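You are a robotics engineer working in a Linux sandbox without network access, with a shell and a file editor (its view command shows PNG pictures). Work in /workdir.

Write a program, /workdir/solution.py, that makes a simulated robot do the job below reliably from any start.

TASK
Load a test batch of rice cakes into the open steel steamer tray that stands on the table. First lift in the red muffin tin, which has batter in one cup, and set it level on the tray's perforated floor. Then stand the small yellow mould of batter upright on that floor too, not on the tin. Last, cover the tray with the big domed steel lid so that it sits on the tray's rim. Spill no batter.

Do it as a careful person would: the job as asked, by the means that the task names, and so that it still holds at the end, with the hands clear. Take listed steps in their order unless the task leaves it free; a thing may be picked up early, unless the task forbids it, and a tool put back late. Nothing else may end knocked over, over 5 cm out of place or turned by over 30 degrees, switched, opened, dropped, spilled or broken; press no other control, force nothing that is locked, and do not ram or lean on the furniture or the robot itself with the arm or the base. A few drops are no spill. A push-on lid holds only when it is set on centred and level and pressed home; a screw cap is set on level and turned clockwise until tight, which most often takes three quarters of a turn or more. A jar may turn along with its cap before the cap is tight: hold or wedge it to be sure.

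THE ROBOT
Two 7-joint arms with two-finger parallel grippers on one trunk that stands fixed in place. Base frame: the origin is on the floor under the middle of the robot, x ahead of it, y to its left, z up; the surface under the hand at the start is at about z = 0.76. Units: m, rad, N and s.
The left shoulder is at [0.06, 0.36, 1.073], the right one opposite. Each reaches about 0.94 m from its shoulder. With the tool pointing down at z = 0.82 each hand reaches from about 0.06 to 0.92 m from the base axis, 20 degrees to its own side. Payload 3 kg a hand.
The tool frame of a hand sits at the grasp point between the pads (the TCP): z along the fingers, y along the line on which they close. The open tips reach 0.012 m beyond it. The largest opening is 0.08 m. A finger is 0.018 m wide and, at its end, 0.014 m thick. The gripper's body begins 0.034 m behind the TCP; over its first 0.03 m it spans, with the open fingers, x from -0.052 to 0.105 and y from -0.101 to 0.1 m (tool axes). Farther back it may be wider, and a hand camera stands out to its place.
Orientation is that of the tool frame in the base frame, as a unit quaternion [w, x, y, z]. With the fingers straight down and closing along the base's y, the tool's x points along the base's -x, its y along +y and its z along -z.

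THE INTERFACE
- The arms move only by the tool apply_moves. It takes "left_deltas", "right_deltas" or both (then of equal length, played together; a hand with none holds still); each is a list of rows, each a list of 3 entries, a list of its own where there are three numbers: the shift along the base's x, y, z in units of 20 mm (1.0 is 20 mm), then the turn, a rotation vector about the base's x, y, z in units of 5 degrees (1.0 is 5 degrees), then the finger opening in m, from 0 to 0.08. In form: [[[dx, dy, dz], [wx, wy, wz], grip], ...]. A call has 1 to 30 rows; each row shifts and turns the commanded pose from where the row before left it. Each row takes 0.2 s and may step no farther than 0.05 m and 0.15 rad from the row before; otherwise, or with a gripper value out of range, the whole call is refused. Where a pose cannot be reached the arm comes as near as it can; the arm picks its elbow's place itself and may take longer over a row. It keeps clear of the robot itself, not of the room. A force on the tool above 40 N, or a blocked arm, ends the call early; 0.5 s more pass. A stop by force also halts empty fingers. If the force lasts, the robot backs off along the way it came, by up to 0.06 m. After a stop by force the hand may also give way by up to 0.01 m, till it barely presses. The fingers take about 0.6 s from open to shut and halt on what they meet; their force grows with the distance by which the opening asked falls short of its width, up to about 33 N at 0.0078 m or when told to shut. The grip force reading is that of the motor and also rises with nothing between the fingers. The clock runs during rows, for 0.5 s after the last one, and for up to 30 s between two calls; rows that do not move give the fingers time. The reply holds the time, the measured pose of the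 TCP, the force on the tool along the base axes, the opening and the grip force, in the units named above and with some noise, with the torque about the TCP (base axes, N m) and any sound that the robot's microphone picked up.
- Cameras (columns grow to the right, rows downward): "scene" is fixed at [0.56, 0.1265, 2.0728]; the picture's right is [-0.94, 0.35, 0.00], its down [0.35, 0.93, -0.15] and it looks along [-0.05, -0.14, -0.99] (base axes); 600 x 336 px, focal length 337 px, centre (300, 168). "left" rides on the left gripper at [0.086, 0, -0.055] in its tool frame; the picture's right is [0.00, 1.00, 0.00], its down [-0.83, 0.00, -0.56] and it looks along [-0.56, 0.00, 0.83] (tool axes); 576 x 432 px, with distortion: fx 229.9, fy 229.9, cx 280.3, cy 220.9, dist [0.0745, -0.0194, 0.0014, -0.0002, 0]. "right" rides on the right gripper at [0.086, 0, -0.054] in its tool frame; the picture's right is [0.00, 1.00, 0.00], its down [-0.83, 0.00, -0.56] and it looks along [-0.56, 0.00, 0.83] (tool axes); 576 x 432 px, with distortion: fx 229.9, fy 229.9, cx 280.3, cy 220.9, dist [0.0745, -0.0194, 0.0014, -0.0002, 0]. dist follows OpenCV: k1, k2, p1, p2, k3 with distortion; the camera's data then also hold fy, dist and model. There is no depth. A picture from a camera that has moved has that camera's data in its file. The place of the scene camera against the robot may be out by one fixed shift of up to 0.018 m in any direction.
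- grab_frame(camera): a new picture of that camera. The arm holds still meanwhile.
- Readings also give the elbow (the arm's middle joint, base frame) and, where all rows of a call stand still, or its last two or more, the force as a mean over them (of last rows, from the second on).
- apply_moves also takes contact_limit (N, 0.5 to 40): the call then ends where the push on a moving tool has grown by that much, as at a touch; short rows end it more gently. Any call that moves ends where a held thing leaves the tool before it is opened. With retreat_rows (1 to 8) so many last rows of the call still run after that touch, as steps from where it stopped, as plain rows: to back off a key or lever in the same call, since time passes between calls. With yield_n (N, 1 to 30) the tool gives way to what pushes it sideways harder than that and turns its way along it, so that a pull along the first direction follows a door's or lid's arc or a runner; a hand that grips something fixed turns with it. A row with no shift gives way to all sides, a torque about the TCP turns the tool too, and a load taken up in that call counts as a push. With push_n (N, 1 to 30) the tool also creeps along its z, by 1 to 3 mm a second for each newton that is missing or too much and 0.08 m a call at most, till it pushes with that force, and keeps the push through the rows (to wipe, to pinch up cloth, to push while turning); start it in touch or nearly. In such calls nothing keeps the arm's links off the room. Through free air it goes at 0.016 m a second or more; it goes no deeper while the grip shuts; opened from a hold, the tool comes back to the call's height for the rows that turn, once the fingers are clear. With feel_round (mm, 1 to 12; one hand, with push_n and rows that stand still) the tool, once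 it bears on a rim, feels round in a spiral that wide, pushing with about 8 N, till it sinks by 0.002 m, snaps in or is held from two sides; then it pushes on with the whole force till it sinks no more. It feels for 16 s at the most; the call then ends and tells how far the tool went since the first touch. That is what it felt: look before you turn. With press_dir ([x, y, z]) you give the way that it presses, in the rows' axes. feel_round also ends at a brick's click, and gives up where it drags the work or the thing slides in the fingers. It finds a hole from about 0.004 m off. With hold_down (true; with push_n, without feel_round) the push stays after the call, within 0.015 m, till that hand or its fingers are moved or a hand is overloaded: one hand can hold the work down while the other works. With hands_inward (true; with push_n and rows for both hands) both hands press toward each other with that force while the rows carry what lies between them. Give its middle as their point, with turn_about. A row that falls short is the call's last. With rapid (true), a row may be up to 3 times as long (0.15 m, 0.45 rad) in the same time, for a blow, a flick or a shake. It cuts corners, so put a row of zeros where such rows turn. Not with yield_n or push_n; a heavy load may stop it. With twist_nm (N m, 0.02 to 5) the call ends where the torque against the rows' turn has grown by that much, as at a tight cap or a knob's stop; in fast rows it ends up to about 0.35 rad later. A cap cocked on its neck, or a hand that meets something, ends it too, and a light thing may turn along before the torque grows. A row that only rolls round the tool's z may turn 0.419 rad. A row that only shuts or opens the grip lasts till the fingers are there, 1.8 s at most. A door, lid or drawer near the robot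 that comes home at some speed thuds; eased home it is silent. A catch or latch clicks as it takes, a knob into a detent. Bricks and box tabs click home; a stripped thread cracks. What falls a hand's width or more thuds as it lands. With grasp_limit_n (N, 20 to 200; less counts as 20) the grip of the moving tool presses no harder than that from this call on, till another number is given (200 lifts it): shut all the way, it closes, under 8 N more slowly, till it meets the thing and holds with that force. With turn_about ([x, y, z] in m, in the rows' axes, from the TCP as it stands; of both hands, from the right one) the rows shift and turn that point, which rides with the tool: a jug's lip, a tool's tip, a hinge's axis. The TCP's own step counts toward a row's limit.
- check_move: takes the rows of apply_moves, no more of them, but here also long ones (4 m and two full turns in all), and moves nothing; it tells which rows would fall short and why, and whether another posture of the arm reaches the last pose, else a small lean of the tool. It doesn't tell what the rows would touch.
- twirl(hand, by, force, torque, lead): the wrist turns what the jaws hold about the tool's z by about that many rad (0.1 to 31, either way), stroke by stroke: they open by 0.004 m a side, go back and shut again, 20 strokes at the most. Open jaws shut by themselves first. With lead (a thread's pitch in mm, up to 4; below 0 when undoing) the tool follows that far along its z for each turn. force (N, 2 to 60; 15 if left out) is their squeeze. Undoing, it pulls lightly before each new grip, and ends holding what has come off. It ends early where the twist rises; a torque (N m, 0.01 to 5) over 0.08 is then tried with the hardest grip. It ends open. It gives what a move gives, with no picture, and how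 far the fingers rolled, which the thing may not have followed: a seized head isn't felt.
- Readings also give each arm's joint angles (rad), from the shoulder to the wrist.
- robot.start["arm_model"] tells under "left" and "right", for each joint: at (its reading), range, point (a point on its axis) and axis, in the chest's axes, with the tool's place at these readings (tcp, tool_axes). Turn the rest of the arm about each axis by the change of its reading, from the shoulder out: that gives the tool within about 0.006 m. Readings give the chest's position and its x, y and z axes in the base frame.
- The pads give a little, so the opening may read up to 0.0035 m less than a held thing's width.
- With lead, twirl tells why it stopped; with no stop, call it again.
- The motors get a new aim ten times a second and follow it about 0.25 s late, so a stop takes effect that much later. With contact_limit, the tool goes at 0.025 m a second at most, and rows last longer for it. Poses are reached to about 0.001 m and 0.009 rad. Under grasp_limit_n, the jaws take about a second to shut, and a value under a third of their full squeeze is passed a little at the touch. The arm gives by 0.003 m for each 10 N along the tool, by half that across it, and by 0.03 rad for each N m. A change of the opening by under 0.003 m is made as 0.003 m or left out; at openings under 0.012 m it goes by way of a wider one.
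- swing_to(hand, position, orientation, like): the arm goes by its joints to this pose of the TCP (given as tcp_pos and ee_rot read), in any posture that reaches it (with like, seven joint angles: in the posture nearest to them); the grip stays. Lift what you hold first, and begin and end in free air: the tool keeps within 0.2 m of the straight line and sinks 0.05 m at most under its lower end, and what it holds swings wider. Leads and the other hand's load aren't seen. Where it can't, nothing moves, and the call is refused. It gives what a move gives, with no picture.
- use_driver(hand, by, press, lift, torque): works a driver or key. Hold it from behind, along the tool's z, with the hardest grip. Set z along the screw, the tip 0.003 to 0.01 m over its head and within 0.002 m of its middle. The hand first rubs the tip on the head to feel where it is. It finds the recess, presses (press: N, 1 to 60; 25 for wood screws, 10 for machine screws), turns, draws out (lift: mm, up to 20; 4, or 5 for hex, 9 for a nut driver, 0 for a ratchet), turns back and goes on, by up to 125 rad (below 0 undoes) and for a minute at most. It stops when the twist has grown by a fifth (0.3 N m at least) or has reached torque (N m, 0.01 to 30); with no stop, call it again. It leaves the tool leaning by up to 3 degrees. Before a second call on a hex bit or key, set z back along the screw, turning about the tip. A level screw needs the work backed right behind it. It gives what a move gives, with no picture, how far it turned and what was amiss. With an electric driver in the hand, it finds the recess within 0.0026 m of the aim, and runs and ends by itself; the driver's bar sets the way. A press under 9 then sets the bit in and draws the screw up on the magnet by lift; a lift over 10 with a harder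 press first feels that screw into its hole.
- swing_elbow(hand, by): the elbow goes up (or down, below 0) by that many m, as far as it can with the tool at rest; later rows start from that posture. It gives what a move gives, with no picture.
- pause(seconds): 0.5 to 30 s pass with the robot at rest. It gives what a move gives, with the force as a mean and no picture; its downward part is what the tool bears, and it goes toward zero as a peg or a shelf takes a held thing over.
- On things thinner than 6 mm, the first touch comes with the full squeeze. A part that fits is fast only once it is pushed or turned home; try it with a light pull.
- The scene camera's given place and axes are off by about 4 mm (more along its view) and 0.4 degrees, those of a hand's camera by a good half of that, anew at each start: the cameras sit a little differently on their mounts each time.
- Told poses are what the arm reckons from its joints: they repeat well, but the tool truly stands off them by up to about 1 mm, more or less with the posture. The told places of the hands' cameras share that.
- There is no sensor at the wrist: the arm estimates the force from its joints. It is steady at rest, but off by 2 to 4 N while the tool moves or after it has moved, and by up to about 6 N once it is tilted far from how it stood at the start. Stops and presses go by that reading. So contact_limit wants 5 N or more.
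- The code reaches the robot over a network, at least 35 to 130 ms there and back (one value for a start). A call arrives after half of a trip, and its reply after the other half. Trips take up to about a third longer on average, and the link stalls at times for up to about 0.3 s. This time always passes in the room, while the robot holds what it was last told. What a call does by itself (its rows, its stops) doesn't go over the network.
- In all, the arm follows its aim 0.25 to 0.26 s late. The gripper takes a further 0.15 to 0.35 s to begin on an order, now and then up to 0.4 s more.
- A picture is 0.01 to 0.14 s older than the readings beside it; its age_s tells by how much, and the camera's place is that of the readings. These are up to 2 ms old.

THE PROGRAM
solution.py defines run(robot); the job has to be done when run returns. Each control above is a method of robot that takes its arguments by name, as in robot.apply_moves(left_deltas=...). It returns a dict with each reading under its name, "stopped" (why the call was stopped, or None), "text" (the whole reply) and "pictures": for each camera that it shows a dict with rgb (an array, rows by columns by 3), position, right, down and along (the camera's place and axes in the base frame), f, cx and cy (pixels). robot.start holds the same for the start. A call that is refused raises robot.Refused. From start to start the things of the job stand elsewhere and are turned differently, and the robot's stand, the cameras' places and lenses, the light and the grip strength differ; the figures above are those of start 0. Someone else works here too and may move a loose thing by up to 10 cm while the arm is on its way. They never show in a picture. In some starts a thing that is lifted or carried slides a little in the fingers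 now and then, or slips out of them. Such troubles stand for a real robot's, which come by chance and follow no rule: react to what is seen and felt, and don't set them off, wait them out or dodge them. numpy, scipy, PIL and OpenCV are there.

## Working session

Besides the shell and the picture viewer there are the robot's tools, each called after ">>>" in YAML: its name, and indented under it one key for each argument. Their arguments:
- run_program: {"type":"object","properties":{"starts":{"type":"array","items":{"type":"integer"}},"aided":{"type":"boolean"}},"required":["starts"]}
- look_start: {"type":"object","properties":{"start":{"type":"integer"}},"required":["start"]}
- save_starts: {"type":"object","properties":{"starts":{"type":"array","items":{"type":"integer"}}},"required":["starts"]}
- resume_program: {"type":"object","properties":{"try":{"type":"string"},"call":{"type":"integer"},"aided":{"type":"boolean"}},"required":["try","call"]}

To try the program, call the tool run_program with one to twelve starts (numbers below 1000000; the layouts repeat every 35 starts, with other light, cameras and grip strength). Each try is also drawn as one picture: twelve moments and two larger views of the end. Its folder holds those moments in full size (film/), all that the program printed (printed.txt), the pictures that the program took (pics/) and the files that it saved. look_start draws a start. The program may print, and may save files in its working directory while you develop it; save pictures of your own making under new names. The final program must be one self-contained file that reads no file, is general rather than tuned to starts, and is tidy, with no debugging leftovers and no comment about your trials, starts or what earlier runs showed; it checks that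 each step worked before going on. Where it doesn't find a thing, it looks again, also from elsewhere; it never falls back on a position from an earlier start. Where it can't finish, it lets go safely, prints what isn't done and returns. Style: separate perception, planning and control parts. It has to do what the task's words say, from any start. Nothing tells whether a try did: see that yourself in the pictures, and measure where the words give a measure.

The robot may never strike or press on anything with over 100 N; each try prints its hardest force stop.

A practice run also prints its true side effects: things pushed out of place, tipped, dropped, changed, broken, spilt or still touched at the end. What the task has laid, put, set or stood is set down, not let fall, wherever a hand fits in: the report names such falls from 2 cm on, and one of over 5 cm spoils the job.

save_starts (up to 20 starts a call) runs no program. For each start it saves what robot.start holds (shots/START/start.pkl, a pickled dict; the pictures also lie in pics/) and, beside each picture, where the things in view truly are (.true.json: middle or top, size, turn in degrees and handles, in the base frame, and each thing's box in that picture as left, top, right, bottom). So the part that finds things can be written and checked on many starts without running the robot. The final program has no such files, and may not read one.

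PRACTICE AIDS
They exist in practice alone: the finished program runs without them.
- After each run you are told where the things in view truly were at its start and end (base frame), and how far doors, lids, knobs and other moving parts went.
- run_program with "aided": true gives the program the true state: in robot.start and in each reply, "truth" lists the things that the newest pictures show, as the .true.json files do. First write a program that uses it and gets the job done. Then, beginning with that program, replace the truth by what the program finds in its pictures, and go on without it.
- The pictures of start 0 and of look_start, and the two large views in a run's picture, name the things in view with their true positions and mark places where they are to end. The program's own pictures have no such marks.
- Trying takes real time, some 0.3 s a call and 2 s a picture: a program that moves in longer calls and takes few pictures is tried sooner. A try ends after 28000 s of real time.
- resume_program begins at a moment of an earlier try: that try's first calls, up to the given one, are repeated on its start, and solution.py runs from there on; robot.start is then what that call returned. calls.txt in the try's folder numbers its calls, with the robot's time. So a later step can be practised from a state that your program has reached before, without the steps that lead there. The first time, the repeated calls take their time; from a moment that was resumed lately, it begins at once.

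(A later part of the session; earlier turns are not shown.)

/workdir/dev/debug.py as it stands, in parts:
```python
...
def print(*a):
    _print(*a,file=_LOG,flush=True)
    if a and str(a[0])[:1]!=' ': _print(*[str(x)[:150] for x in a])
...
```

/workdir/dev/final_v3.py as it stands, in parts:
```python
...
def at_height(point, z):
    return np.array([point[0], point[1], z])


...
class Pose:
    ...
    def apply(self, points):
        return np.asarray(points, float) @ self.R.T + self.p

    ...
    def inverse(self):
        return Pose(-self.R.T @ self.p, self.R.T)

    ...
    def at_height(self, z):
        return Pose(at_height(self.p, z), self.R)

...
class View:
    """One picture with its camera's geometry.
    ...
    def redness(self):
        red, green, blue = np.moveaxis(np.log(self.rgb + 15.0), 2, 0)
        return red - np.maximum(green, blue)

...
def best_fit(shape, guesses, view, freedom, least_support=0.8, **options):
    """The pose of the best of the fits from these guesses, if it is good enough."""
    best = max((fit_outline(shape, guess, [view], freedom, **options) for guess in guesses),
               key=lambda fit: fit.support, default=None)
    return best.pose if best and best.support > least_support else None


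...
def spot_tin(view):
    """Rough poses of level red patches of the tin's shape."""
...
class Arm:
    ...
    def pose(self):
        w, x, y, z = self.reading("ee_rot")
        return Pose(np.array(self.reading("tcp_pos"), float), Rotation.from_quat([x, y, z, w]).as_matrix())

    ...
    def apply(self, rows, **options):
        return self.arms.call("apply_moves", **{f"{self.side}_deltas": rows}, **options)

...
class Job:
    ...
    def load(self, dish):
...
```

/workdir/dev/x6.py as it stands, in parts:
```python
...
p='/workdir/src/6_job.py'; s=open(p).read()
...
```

View /workdir/pics/slip36.png

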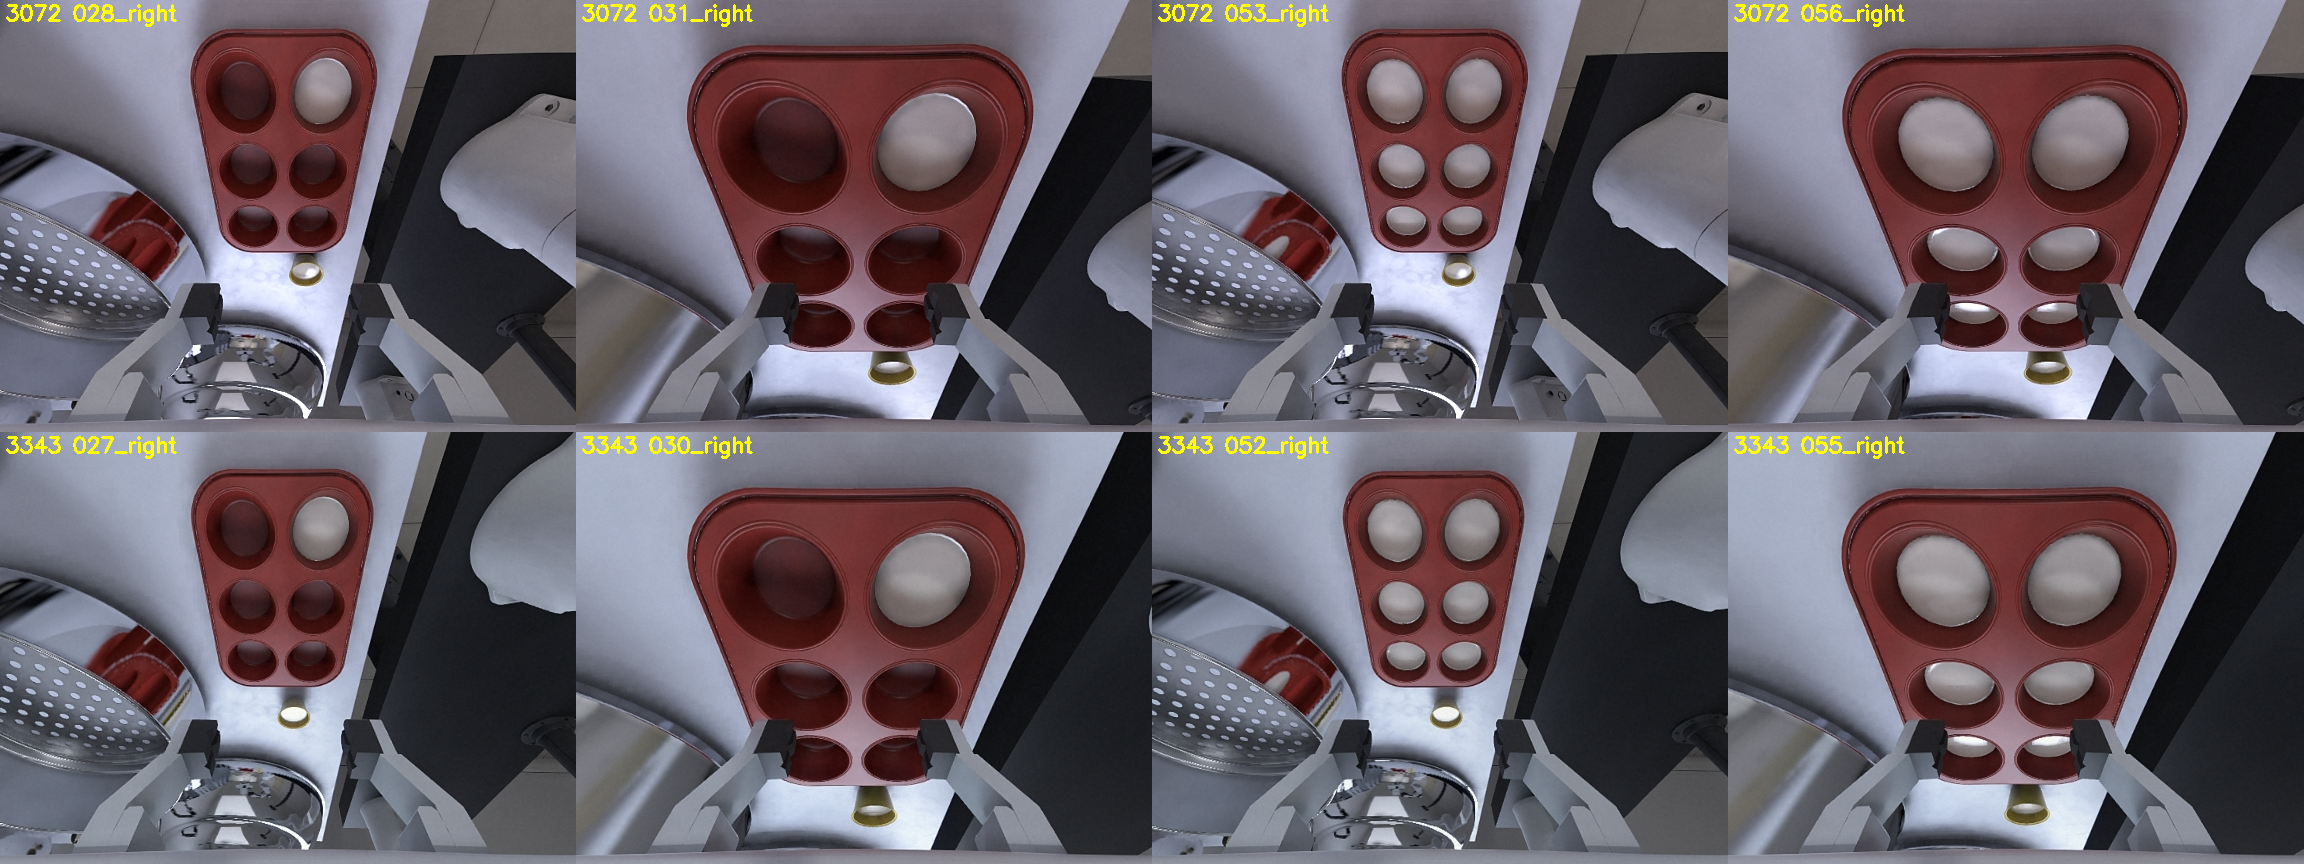

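```bash
cd /workdir && cat > dev/level.py <<'E'
import sys,json,cv2,numpy as np
sys.path.insert(0,'/workdir/dev')
import final_v3 as S
from scipy import ndimage, optimize
def view(d,n):
    m=json.load(open(f'{d}/pics/{n}.json')); m['rgb']=cv2.imread(f'{d}/pics/{n}.png')[...,::-1]
    return S.View('right',m)
def rays(v,px):
    K=np.array([[v.focal[0],0,v.centre[0]],[0,v.focal[1],v.centre[1]],[0,0,1]])
    u=cv2.undistortPoints(np.float64(px)[:,None],K,v.distortion)[:,0]
    return np.column_stack([u,np.ones(len(u))])@v.pose.R.T
def disc(v,seed):
    m=v.redness()<0.3
    lab,_=ndimage.label(ndimage.binary_opening(m,iterations=1))
    mm=np.uint8(lab==lab[seed[1],seed[0]])
    c=max(cv2.findContours(mm,cv2.RETR_EXTERNAL,cv2.CHAIN_APPROX_NONE)[0],key=len)[:,0]
    r=rays(v,c)
    P=v.pose.p+r*((0.77-v.pose.p[2])/r[:,2])[:,None]
    f=optimize.least_squares(lambda x:np.linalg.norm(P[:,:2]-x[:2],axis=1)-x[2],[*P[:,:2].mean(0),0.02],loss='soft_l1',f_scale=0.0005)
    return f.x
for s,L in ((3072,['028_right','031_right','053_right','056_right']),(3343,['027_right','030_right','052_right','055_right'])):
    for n,seed in zip(L,[(322,92),(350,142),(322,92),(350,142)]):
        v=view(f'/workdir/runs/036_start{s}',n)
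        tin=S.best_fit(S.TIN_SHAPE,[p.at_height(0.76) for p in S.spot_tin(v)],v,S.ON_A_SURFACE,0.4)
        x=disc(v,seed)
        print(s,n,'tin',tin.p.round(4),round(np.degrees(tin.yaw),1),'disc in tin frame',(tin.inverse().apply([x[0],x[1],.77])[:2]*1000).round(1),'radius mm',round(x[2]*1000,2))
E
python dev/level.py
cat > solution.py <<'E'
def run(robot):
    print(robot.start["text"][:900])
E
```

```text
3072 028_right tin [ 0.3574 -0.3837  0.7598] 90.5 disc in tin frame [-83.2  42.5] radius mm 30.59
3072 031_right tin [ 0.3575 -0.3826  0.7599] 90.6 disc in tin frame [-83.2  42.7] radius mm 30.59
3072 053_right tin [ 0.3589 -0.384   0.7598] 90.3 disc in tin frame [-83.   42.4] radius mm 30.06
3072 056_right tin [ 0.3588 -0.3829  0.7599] 90.5 disc in tin frame [-83.2  42.4] radius mm 29.87
3343 027_right tin [ 0.3602 -0.278   0.7593] 90.1 disc in tin frame [-83.6  41.8] radius mm 30.52
3343 030_right tin [ 0.3596 -0.278   0.7594] 90.1 disc in tin frame [-83.7  42.2] radius mm 30.24
3343 052_right tin [ 0.3604 -0.277   0.7594] 90.2 disc in tin frame [-83.3  42. ] radius mm 30.24
3343 055_right tin [ 0.3602 -0.2767  0.7594] 90.3 disc in tin frame [-83.8  41.9] radius mm 29.56
```

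>>> resume_program:
  try: "runs/036_start3072"
  call: 30
  aided: true

```text
start 3072: the program ran to its end; ended at 48 s after 0 calls; force stops 0; side effects: spare muffin tin was let fall 2 cm into its place; picture: runs/037_start3072/film.png
truly, at the start (base frame, m): spare muffin tin middle [0.36, -0.38, 0.776], turned 0.0 degrees; upper steamer tray top [0.72, -0.2, 0.763], turned -70.0 degrees; puto mould middle [0.32, -0.196, 0.775], turned -93.0 degrees; steamer lid middle [0.47, 0.2, 0.874], turned -90.0 degrees; rim of the upper steamer tray top [0.72, -0.2, 0.866], turned -78.0 degrees
truly, at the end (base frame, m): spare muffin tin middle [0.361, -0.38, 0.776], turned 0.0 degrees; upper steamer tray top [0.72, -0.2, 0.763], turned -70.0 degrees; puto mould middle [0.32, -0.196, 0.775], turned -93.0 degrees; steamer lid middle [0.47, 0.2, 0.874], turned -90.0 degrees; rim of the upper steamer tray top [0.72, -0.2, 0.866], turned -78.0 degrees; part-topped muffin tin middle [0.64, -0.652, 0.776], turned 127.0 degrees; upper steamer tray middle [0.72, -0.2, 0.85], turned -70.0 degrees
truly, parts that move: anthurium leaf turns from -25 (shut) to 35 (open) degrees: 0 at the start, 0 to 0 on the way, 0 at the end; anthurium leaf turns from -25 (shut) to 35 (open) degrees: 0.1 at the start, 0.1 to 0.1 on the way, 0.1 at the end; anthurium leaf turns from -25 (shut) to 35 (open) degrees: 0 at the start, 0 to 0 on the way, 0 at the end; anthurium flower turns from -25 (shut) to 35 (open) degrees: -0 at the start, -0 to -0 on the way, -0 at the end; anthurium leaf turns from -25 (shut) to 35 (open) degrees: 0.1 at the start, 0.1 to 0.1 on the way, 0.1 at the end; anthurium leaf turns from -25 (shut) to 35 (open) degrees: 0.1 at the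 start, 0.1 to 0.1 on the way, 0.1 at the end
clock: 48.4
left_tcp_pos: [0.6917, 0.1346, 1.2758]
left_ee_rot: [0.002, 0.677, 0.736, -0.001]
left_contact_force: [0.5, -0.7, -1.8]
left_wrist_torque: [0.06, -0.06, 0.25]
left_grip_width: 0.08
left_finger_force: 0.1
left_joint angles: [0.232, 0.548, 0.211, 0.759, -0.112, 1.84, -1.103]
left_elbow: [0.283, 0.2889, 1.301]
right_tcp_pos: [0.3607, -0.3796, 0.8171]
right_ee_rot: [0.001, 0.709, -0.705, 0.002]
right_contact_force: [-0.7, 0.4, 0.1]
right_wrist_torque: [-0.3, -0.07, -0.14]
right_grip_width: 0.0
right_finger_force: 21.3
right_joint angles: [-0.087, -0.028, 0.017, 3.019, -0.026, 0.148, -1.62]
right_elbow: [0.1331, -0.3652, 1.3909]
left joints allow a turn about the tool's z of: [2.618, -3.316]
chest position: [0.0002, -0.0, 1.0731]
chest axes: [[1.0, 0.0, -0.0001], [0.0, 1.0, 0.0], [0.0001, 0.0, 1.0]]
```

>>> resume_program:
  try: "runs/036_start3343"
  call: 30
  aided: true

```text
start 3343: the program ran to its end; ended at 46 s after 0 calls; force stops 0; side effects: none; picture: runs/038_start3343/film.png
truly, at the start (base frame, m): spare muffin tin middle [0.36, -0.28, 0.776], turned 0.0 degrees; upper steamer tray top [0.72, -0.1, 0.763], turned -70.0 degrees; puto mould middle [0.338, -0.073, 0.775], turned 87.0 degrees; steamer lid middle [0.47, 0.3, 0.874], turned -90.0 degrees; rim of the upper steamer tray top [0.72, -0.1, 0.866], turned -78.0 degrees; upper steamer tray middle [0.72, -0.1, 0.85], turned -70.0 degrees; sauce ladle middle [0.82, 0.39, 0.79], turned -6.0 degrees
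truly, at the end (base frame, m): spare muffin tin middle [0.36, -0.279, 0.776], turned 0.0 degrees; upper steamer tray top [0.72, -0.1, 0.763], turned -70.0 degrees; puto mould middle [0.338, -0.073, 0.775], turned 87.0 degrees; steamer lid middle [0.47, 0.3, 0.874], turned -90.0 degrees; rim of the upper steamer tray top [0.72, -0.1, 0.866], turned -78.0 degrees; part-topped muffin tin middle [0.64, -0.552, 0.776], turned 127.0 degrees; upper steamer tray middle [0.72, -0.1, 0.85], turned -70.0 degrees
truly, parts that move: anthurium leaf turns from -25 (shut) to 35 (open) degrees: 0 at the start, 0 to 0.1 on the way, 0.1 at the end; anthurium leaf turns from -25 (shut) to 35 (open) degrees: 0.1 at the start, 0.1 to 0.1 on the way, 0.1 at the end; anthurium leaf turns from -25 (shut) to 35 (open) degrees: 0 at the start, 0 to 0 on the way, 0 at the end; anthurium leaf turns from -25 (shut) to 35 (open) degrees: 0 at the start, 0 to 0 on the way, 0 at the end; anthurium flower turns from -25 (shut) to 35 (open) degrees: -0 at the start, -0 to -0 on the way, -0 at the end; anthurium leaf turns from -25 (shut) to 35 (open) degrees: 0.1 at the start, 0.1 to 0.1 on the way, 0.1 at the end; anthurium leaf turns from -25 (shut) to 35 (open) degrees: 0.1 at the start, 0.1 to 0.1 on the way, 0.1 at the end; anthurium flower turns from -25 (shut) to 35 (open) degrees: 0 at the start, 0 to 0 on the way, 0 at the end
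clock: 45.7
left_tcp_pos: [0.6605, 0.2283, 1.2764]
left_ee_rot: [0.003, 0.641, 0.768, 0.0]
left_contact_force: [0.1, -0.5, 1.1]
left_wrist_torque: [-0.16, 0.02, 0.12]
left_grip_width: 0.08
left_finger_force: 0.1
left_joint angles: [0.084, 0.232, 0.161, 1.239, -0.035, 1.669, -1.154]
left_elbow: [0.2097, 0.3341, 1.362]
right_tcp_pos: [0.3598, -0.2784, 0.8165]
right_ee_rot: [-0.001, 0.71, -0.705, -0.004]
right_contact_force: [-1.0, -0.9, 3.3]
right_wrist_torque: [0.4, -0.07, -0.03]
right_grip_width: 0.0
right_finger_force: 24.8
right_joint angles: [-0.03, -0.007, 0.307, 2.988, 0.063, 0.161, -1.361]
right_elbow: [0.1371, -0.3369, 1.39]
left joints allow a turn about the tool's z of: [2.443, -3.142]
chest position: [0.0001, 0.0001, 1.073]
chest axes: [[1.0, 0.0, 0.0], [0.0, 1.0, 0.0], [0.0, 0.0, 1.0]]
```

```bash
cd /workdir && cat solution.py | head -3; cp dev/final_v3.py solution.py && cmp solution.py runs/036_start3034/solution.py && echo restored; cat build.sh; ls dev; sed -n 26,36p runs/036_start3072/calls.txt
```

```text
def run(robot):
    print(robot.start["text"][:900])
restored
#!/bin/bash
cd /workdir; if [ "$1" = debug ]; then cat src/[0-9]*.py dev/debug.py > solution.py; else cat src/[0-9]*.py > solution.py; fi; python -m py_compile solution.py && rm -rf __pycache__ && wc -l solution.py
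base.py
cam.py
data.py
debug.py
dv.py
e1.py
e10.py
e11.py
e12.py
e13.py
e14.py
e15.py
e16.py
e2.py
e3.py
e4.py
e5.py
e6.py
e7.py
e8.py
e9.py
ed.py
final_v1.py
final_v2.py
final_v3.py
force.py
force2.py
force3.py
kin.py
level.py
m21.py
ov.py
probe.py
pv.py
rep.py
slide.py
sol_019.py
sol_027.py
src_v1
src_v2
src_v3
t1.py
t2.py
t3.py
t4.py
t5.py
t6.py
t7.py
t8.py
t9.py
tl.sh
x1.py
x2.py
x3.py
x4.py
x5.py
x6.py
x7.py
x8.py
y1.py
y2.py
y3.py
y4.py
26 41.3 s apply_moves
27 43.8 s apply_moves
28 45.0 s apply_moves
29 46.6 s apply_moves
30 48.4 s apply_moves
31 49.2 s apply_moves
32 50.5 s apply_moves
33 51.9 s apply_moves
34 53.7 s apply_moves
35 55.1 s apply_moves
36 57.4 s apply_moves
```

```bash
cd /workdir && cat > solution.py <<'E'
def run(robot):
    def show(tag, r):
        print(tag, r["clock"], r["right_tcp_pos"], "w", r["right_grip_width"], "ff", r["right_finger_force"], r["right_contact_force"], r["stopped"],
              [(t.get("middle"), t.get("turned")) for t in r.get("truth", []) if "spare" in str(t)])
    show("start", robot.start)
    for k in range(10):
        r = robot.apply_moves(right_deltas=[[[0, 0, 0.3], [0, 0, 0], 0.0]])
        show(k, r)
E
```

```text
(no output)
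```

>>> resume_program:
  try: "runs/036_start3072"
  call: 29
  aided: true

```text
start 3072: the program ran to its end; ended at 55 s after 10 calls; force stops 0; side effects: spare muffin tin was let fall 2 cm into its place; picture: runs/039_start3072/film.png
truly, at the start (base frame, m): spare muffin tin middle [0.36, -0.38, 0.776], turned 0.0 degrees; upper steamer tray top [0.72, -0.2, 0.763], turned -70.0 degrees; puto mould middle [0.32, -0.196, 0.775], turned -93.0 degrees; steamer lid middle [0.47, 0.2, 0.874], turned -90.0 degrees; rim of the upper steamer tray top [0.72, -0.2, 0.866], turned -78.0 degrees
truly, at the end (base frame, m): spare muffin tin middle [0.361, -0.38, 0.776], turned 0.0 degrees; upper steamer tray top [0.72, -0.2, 0.763], turned -70.0 degrees; puto mould middle [0.32, -0.196, 0.775], turned -93.0 degrees; steamer lid middle [0.47, 0.2, 0.874], turned -90.0 degrees; rim of the upper steamer tray top [0.72, -0.2, 0.866], turned -78.0 degrees; part-topped muffin tin middle [0.64, -0.652, 0.776], turned 127.0 degrees; upper steamer tray middle [0.72, -0.2, 0.85], turned -70.0 degrees
truly, parts that move: anthurium leaf turns from -25 (shut) to 35 (open) degrees: 0 at the start, 0 to 0 on the way, 0 at the end; anthurium leaf turns from -25 (shut) to 35 (open) degrees: 0.1 at the start, 0.1 to 0.1 on the way, 0.1 at the end; anthurium leaf turns from -25 (shut) to 35 (open) degrees: 0 at the start, 0 to 0 on the way, 0 at the end; anthurium flower turns from -25 (shut) to 35 (open) degrees: -0 at the start, -0 to -0 on the way, -0 at the end; anthurium leaf turns from -25 (shut) to 35 (open) degrees: 0.1 at the start, 0.1 to 0.1 on the way, 0.1 at the end; anthurium leaf turns from -25 (shut) to 35 (open) degrees: 0.1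 at the start, 0.1 to 0.1 on the way, 0.1 at the end
start 46.6 [0.3607, -0.3796, 0.8172] w 0.0 ff 21.3 [-1.2, 0.6, -0.1] stopped in row 3 (right hand): the held thing left the tool; the commanded pose is now the measured one [(None, None)]
0 47.4 [0.3605, -0.3797, 0.823] w 0.0 ff 21.3 [-0.4, 0.3, 0.1] None [(None, None)]
1 48.3 [0.3604, -0.3797, 0.8296] w 0.0 ff 20.7 [0.5, 0.8, -0.1] None [(None, None)]
2 49.1 [0.3605, -0.38, 0.8353] w 0.0 ff 21.1 [0.0, -0.1, 0.3] None [(None, None)]
3 49.9 [0.3607, -0.3798, 0.8414] w 0.0 ff 21.3 [-1.7, 0.0, 0.3] None [(None, None)]
4 50.7 [0.3605, -0.3801, 0.847] w 0.0 ff 20.9 [-1.2, 0.3, 0.4] None [(None, None)]
5 51.6 [0.3605, -0.3796, 0.853] w 0.0 ff 21.1 [-0.3, 0.9, 0.1] None [(None, None)]
6 52.4 [0.3606, -0.3795, 0.8591] w 0.0 ff 21.1 [-0.9, 2.5, 0.8] None [(None, None)]
7 53.2 [0.3606, -0.3794, 0.8646] w 0.0 ff 20.3 [-0.5, 1.0, 1.4] None [(None, None)]
8 54.1 [0.3605, -0.3795, 0.8713] w 0.0 ff 21.4 [-0.1, 0.3, 0.1] None [(None, None)]
9 54.9 [0.3607, -0.3795, 0.8777] w 0.0 ff 20.6 [-1.1, 0.3, 0.6] None [(None, None)]
```

>>> resume_program:
  try: "runs/036_start3343"
  call: 29
  aided: true

```text
start 3343: the program ran to its end; ended at 52 s after 10 calls; force stops 0; side effects: none; picture: runs/040_start3343/film.png
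truly, at the start (base frame, m): spare muffin tin middle [0.36, -0.28, 0.776], turned 0.0 degrees; upper steamer tray top [0.72, -0.1, 0.763], turned -70.0 degrees; puto mould middle [0.338, -0.073, 0.775], turned 87.0 degrees; steamer lid middle [0.47, 0.3, 0.874], turned -90.0 degrees; rim of the upper steamer tray top [0.72, -0.1, 0.866], turned -78.0 degrees; upper steamer tray middle [0.72, -0.1, 0.85], turned -70.0 degrees; sauce ladle middle [0.82, 0.39, 0.79], turned -6.0 degrees
truly, at the end (base frame, m): spare muffin tin middle [0.36, -0.279, 0.776], turned 0.0 degrees; upper steamer tray top [0.72, -0.1, 0.763], turned -70.0 degrees; puto mould middle [0.338, -0.073, 0.775], turned 87.0 degrees; steamer lid middle [0.47, 0.3, 0.874], turned -90.0 degrees; rim of the upper steamer tray top [0.72, -0.1, 0.866], turned -78.0 degrees; part-topped muffin tin middle [0.64, -0.552, 0.776], turned 127.0 degrees; upper steamer tray middle [0.72, -0.1, 0.85], turned -70.0 degrees
truly, parts that move: anthurium leaf turns from -25 (shut) to 35 (open) degrees: 0 at the start, 0 to 0.1 on the way, 0.1 at the end; anthurium leaf turns from -25 (shut) to 35 (open) degrees: 0.1 at the start, 0.1 to 0.1 on the way, 0.1 at the end; anthurium leaf turns from -25 (shut) to 35 (open) degrees: 0 at the start, 0 to 0 on the way, 0 at the end; anthurium leaf turns from -25 (shut) to 35 (open) degrees: 0 at the start, 0 to 0 on the way, 0 at the end; anthurium flower turns from -25 (shut) to 35 (open) degrees: -0 at the start, -0 to -0 on the way, -0 at the end; anthurium leaf turns from -25 (shut) to 35 (open) degrees: 0.1 at the start, 0.1 to 0.1 on the way, 0.1 at the end; anthurium leaf turns from -25 (shut) to 35 (open) degrees: 0.1 at the start, 0.1 to 0.1 on the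 way, 0.1 at the end; anthurium flower turns from -25 (shut) to 35 (open) degrees: 0 at the start, 0 to 0 on the way, 0 at the end
start 44.1 [0.3598, -0.2784, 0.8165] w 0.0 ff 24.8 [-1.0, -0.8, 3.2] stopped in row 3 (right hand): the held thing left the tool; the commanded pose is now the measured one [(None, None)]
0 44.9 [0.3599, -0.2787, 0.8218] w 0.0 ff 24.6 [-2.2, -0.8, 2.0] None [(None, None)]
1 45.6 [0.3598, -0.2787, 0.8282] w 0.0 ff 24.9 [-2.3, 0.2, 1.3] None [(None, None)]
2 46.3 [0.3597, -0.2785, 0.8342] w 0.0 ff 24.5 [-2.9, -0.7, 2.3] None [(None, None)]
3 47.1 [0.36, -0.2788, 0.8402] w 0.0 ff 23.7 [-2.4, -0.2, 1.6] None [(None, None)]
4 47.8 [0.3599, -0.279, 0.8458] w 0.0 ff 24.6 [-2.6, 0.1, 0.7] None [(None, None)]
5 48.6 [0.3593, -0.2781, 0.8523] w 0.0 ff 24.3 [-2.1, -1.3, 0.1] None [(None, None)]
6 49.3 [0.3594, -0.2787, 0.8583] w 0.0 ff 24.8 [-0.8, -0.1, -0.4] None [(None, None)]
7 50.1 [0.3596, -0.2786, 0.8643] w 0.0 ff 24.7 [-1.9, 0.1, -0.1] None [(None, None)]
8 50.8 [0.3597, -0.2784, 0.8703] w 0.0 ff 24.1 [-1.4, 0.1, -0.5] None [(None, None)]
9 51.6 [0.3597, -0.2786, 0.8763] w 0.0 ff 24.1 [-2.0, 0.7, -0.2] None [(None, None)]
```

```bash
cd /workdir && cp dev/final_v3.py solution.py && cmp solution.py runs/036_start3034/solution.py && echo restored
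```

```text
restored
```

```bash
cd /workdir && cat > solution.py <<'E'
def run(robot):
    def show(tag, r):
        print(tag, r["clock"], r["right_tcp_pos"], "w", r["right_grip_width"], "ff", r["right_finger_force"], r["right_contact_force"], r["stopped"])
    show("start", robot.start)
    for k in range(10):
        r = robot.apply_moves(right_deltas=[[[0, 0, 0.25], [0, 0, 0], 0.0]])
        show(k, r)
E
```

```text
(no output)
```

>>> resume_program:
  try: "runs/036_start3072"
  call: 28
  aided: true

```text
start 3072: the program ran to its end; ended at 54 s after 10 calls; force stops 0; side effects: none; picture: runs/041_start3072/film.png
truly, at the start (base frame, m): spare muffin tin middle [0.36, -0.38, 0.776], turned 0.0 degrees; upper steamer tray top [0.72, -0.2, 0.763], turned -70.0 degrees; puto mould middle [0.32, -0.196, 0.775], turned -93.0 degrees; steamer lid middle [0.47, 0.2, 0.874], turned -90.0 degrees; rim of the upper steamer tray top [0.72, -0.2, 0.866], turned -78.0 degrees
truly, at the end (base frame, m): spare muffin tin middle [0.363, -0.381, 0.776], turned 0.0 degrees; upper steamer tray top [0.72, -0.2, 0.763], turned -70.0 degrees; puto mould middle [0.32, -0.196, 0.775], turned -93.0 degrees; steamer lid middle [0.47, 0.2, 0.874], turned -90.0 degrees; rim of the upper steamer tray top [0.72, -0.2, 0.866], turned -78.0 degrees; part-topped muffin tin middle [0.64, -0.652, 0.776], turned 127.0 degrees; upper steamer tray middle [0.72, -0.2, 0.85], turned -70.0 degrees
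truly, parts that move: anthurium leaf turns from -25 (shut) to 35 (open) degrees: 0 at the start, 0 to 0 on the way, 0 at the end; anthurium leaf turns from -25 (shut) to 35 (open) degrees: 0.1 at the start, 0.1 to 0.1 on the way, 0.1 at the end; anthurium leaf turns from -25 (shut) to 35 (open) degrees: 0 at the start, 0 to 0 on the way, 0 at the end; anthurium flower turns from -25 (shut) to 35 (open) degrees: -0 at the start, -0 to -0 on the way, -0 at the end; anthurium leaf turns from -25 (shut) to 35 (open) degrees: 0.1 at the start, 0.1 to 0.1 on the way, 0.1 at the end; anthurium leaf turns from -25 (shut) to 35 (open) degrees: 0.1 at the start, 0.1 to 0.1 on the way, 0.1 at the end
start 45.0 [0.3606, -0.3792, 0.7766] w 0.0307 ff 26.4 [-1.0, 0.7, 0.8] None
0 46.0 [0.3609, -0.3795, 0.7803] w 0.0307 ff 26.8 [-0.5, 1.1, -3.4] None
1 46.8 [0.3606, -0.3794, 0.7868] w 0.0307 ff 27.1 [-0.2, 1.2, -2.9] None
2 47.6 [0.3608, -0.3795, 0.7916] w 0.0307 ff 27.2 [0.2, 0.9, -3.1] None
3 48.5 [0.3606, -0.3797, 0.7963] w 0.0306 ff 26.4 [1.1, 0.7, -3.4] None
4 49.3 [0.361, -0.3797, 0.8022] w 0.0308 ff 0.0 [0.3, 0.2, 0.4] None
5 50.1 [0.3605, -0.3798, 0.8046] w 0.0194 ff 26.8 [-1.1, -0.1, -3.0] None
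6 51.2 [0.3605, -0.3796, 0.8115] w 0.0 ff 21.8 [-0.8, 0.7, 0.3] stopped in row 1 (right hand): the held thing left the tool; the commanded pose is now the measured one
7 52.0 [0.3607, -0.3793, 0.8162] w 0.0 ff 21.6 [-0.3, 0.4, -0.3] None
8 52.9 [0.3608, -0.3793, 0.8217] w 0.0 ff 21.4 [-0.3, 0.7, 0.4] None
9 53.7 [0.361, -0.3794, 0.827] w 0.0 ff 20.6 [0.1, -1.0, 0.4] None
```

>>> resume_program:
  try: "runs/036_start3343"
  call: 28
  aided: true

```text
start 3343: the program ran to its end; ended at 51 s after 10 calls; force stops 1, the hardest at 40 N; side effects: none; picture: runs/042_start3343/film.png
truly, at the start (base frame, m): spare muffin tin middle [0.36, -0.28, 0.776], turned 0.0 degrees; upper steamer tray top [0.72, -0.1, 0.763], turned -70.0 degrees; puto mould middle [0.338, -0.073, 0.775], turned 87.0 degrees; steamer lid middle [0.47, 0.3, 0.874], turned -90.0 degrees; rim of the upper steamer tray top [0.72, -0.1, 0.866], turned -78.0 degrees; upper steamer tray middle [0.72, -0.1, 0.85], turned -70.0 degrees; sauce ladle middle [0.82, 0.39, 0.79], turned -6.0 degrees
truly, at the end (base frame, m): spare muffin tin middle [0.359, -0.279, 0.776], turned 0.0 degrees; upper steamer tray top [0.72, -0.1, 0.763], turned -70.0 degrees; puto mould middle [0.338, -0.073, 0.775], turned 87.0 degrees; steamer lid middle [0.47, 0.3, 0.874], turned -90.0 degrees; rim of the upper steamer tray top [0.72, -0.1, 0.866], turned -78.0 degrees; part-topped muffin tin middle [0.64, -0.552, 0.776], turned 127.0 degrees; upper steamer tray middle [0.72, -0.1, 0.85], turned -70.0 degrees
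truly, parts that move: anthurium leaf turns from -25 (shut) to 35 (open) degrees: 0 at the start, 0 to 0.1 on the way, 0.1 at the end; anthurium leaf turns from -25 (shut) to 35 (open) degrees: 0.1 at the start, 0.1 to 0.1 on the way, 0.1 at the end; anthurium leaf turns from -25 (shut) to 35 (open) degrees: 0 at the start, 0 to 0 on the way, 0 at the end; anthurium leaf turns from -25 (shut) to 35 (open) degrees: 0 at the start, 0 to 0 on the way, 0 at the end; anthurium flower turns from -25 (shut) to 35 (open) degrees: -0 at the start, -0 to -0 on the way, -0 at the end; anthurium leaf turns from -25 (shut) to 35 (open) degrees: 0.1 at the start, 0.1 to 0.1 on the way, 0.1 at the end; anthurium leaf turns from -25 (shut) to 35 (open) degrees: 0.1 at the start, 0.1 to 0.1 on the way, 0.1 at the end; anthurium flower turns from -25 (shut) to 35 (open) degrees: 0 at the start, 0 to 0 on the way, 0 at the end
start 42.7 [0.3592, -0.2794, 0.7776] w 0.0301 ff 31.7 [-1.4, -1.6, 5.4] None
0 43.4 [0.3592, -0.2791, 0.7808] w 0.0301 ff 31.7 [-1.2, -0.8, -2.0] None
1 44.2 [0.3595, -0.2798, 0.7874] w 0.0301 ff 32.1 [-0.1, -0.8, -1.5] None
2 44.9 [0.3593, -0.2796, 0.7926] w 0.0301 ff 31.8 [-1.0, -0.9, -2.3] None
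3 45.7 [0.3588, -0.2792, 0.7976] w 0.0301 ff 31.9 [-1.8, -0.4, -2.7] None
4 47.0 [0.3597, -0.279, 0.8045] w 0.008 ff 3.2 [0.3, 0.0, 3.9] stopped in row 1 (right hand): the force on the tool passed its limit at 40 N (the readings are from after the stop); the commanded pose is now the measured one
5 48.3 [0.3596, -0.2793, 0.8087] w 0.0 ff 23.8 [-1.6, 0.2, 1.3] None
6 49.0 [0.3595, -0.279, 0.8135] w 0.0 ff 24.3 [-2.0, 0.3, 0.5] None
7 49.8 [0.3595, -0.2793, 0.8187] w 0.0 ff 24.5 [-1.9, -0.1, 0.4] None
8 50.5 [0.3594, -0.2791, 0.824] w 0.0 ff 24.2 [-2.2, -0.1, 0.4] None
9 51.3 [0.3596, -0.2792, 0.8291] w 0.0 ff 23.8 [-2.0, 0.0, 0.3] None
```

```bash
cd /workdir && cp dev/final_v3.py solution.py && cmp solution.py runs/036_start3034/solution.py && echo restored
```

```text
restored
```

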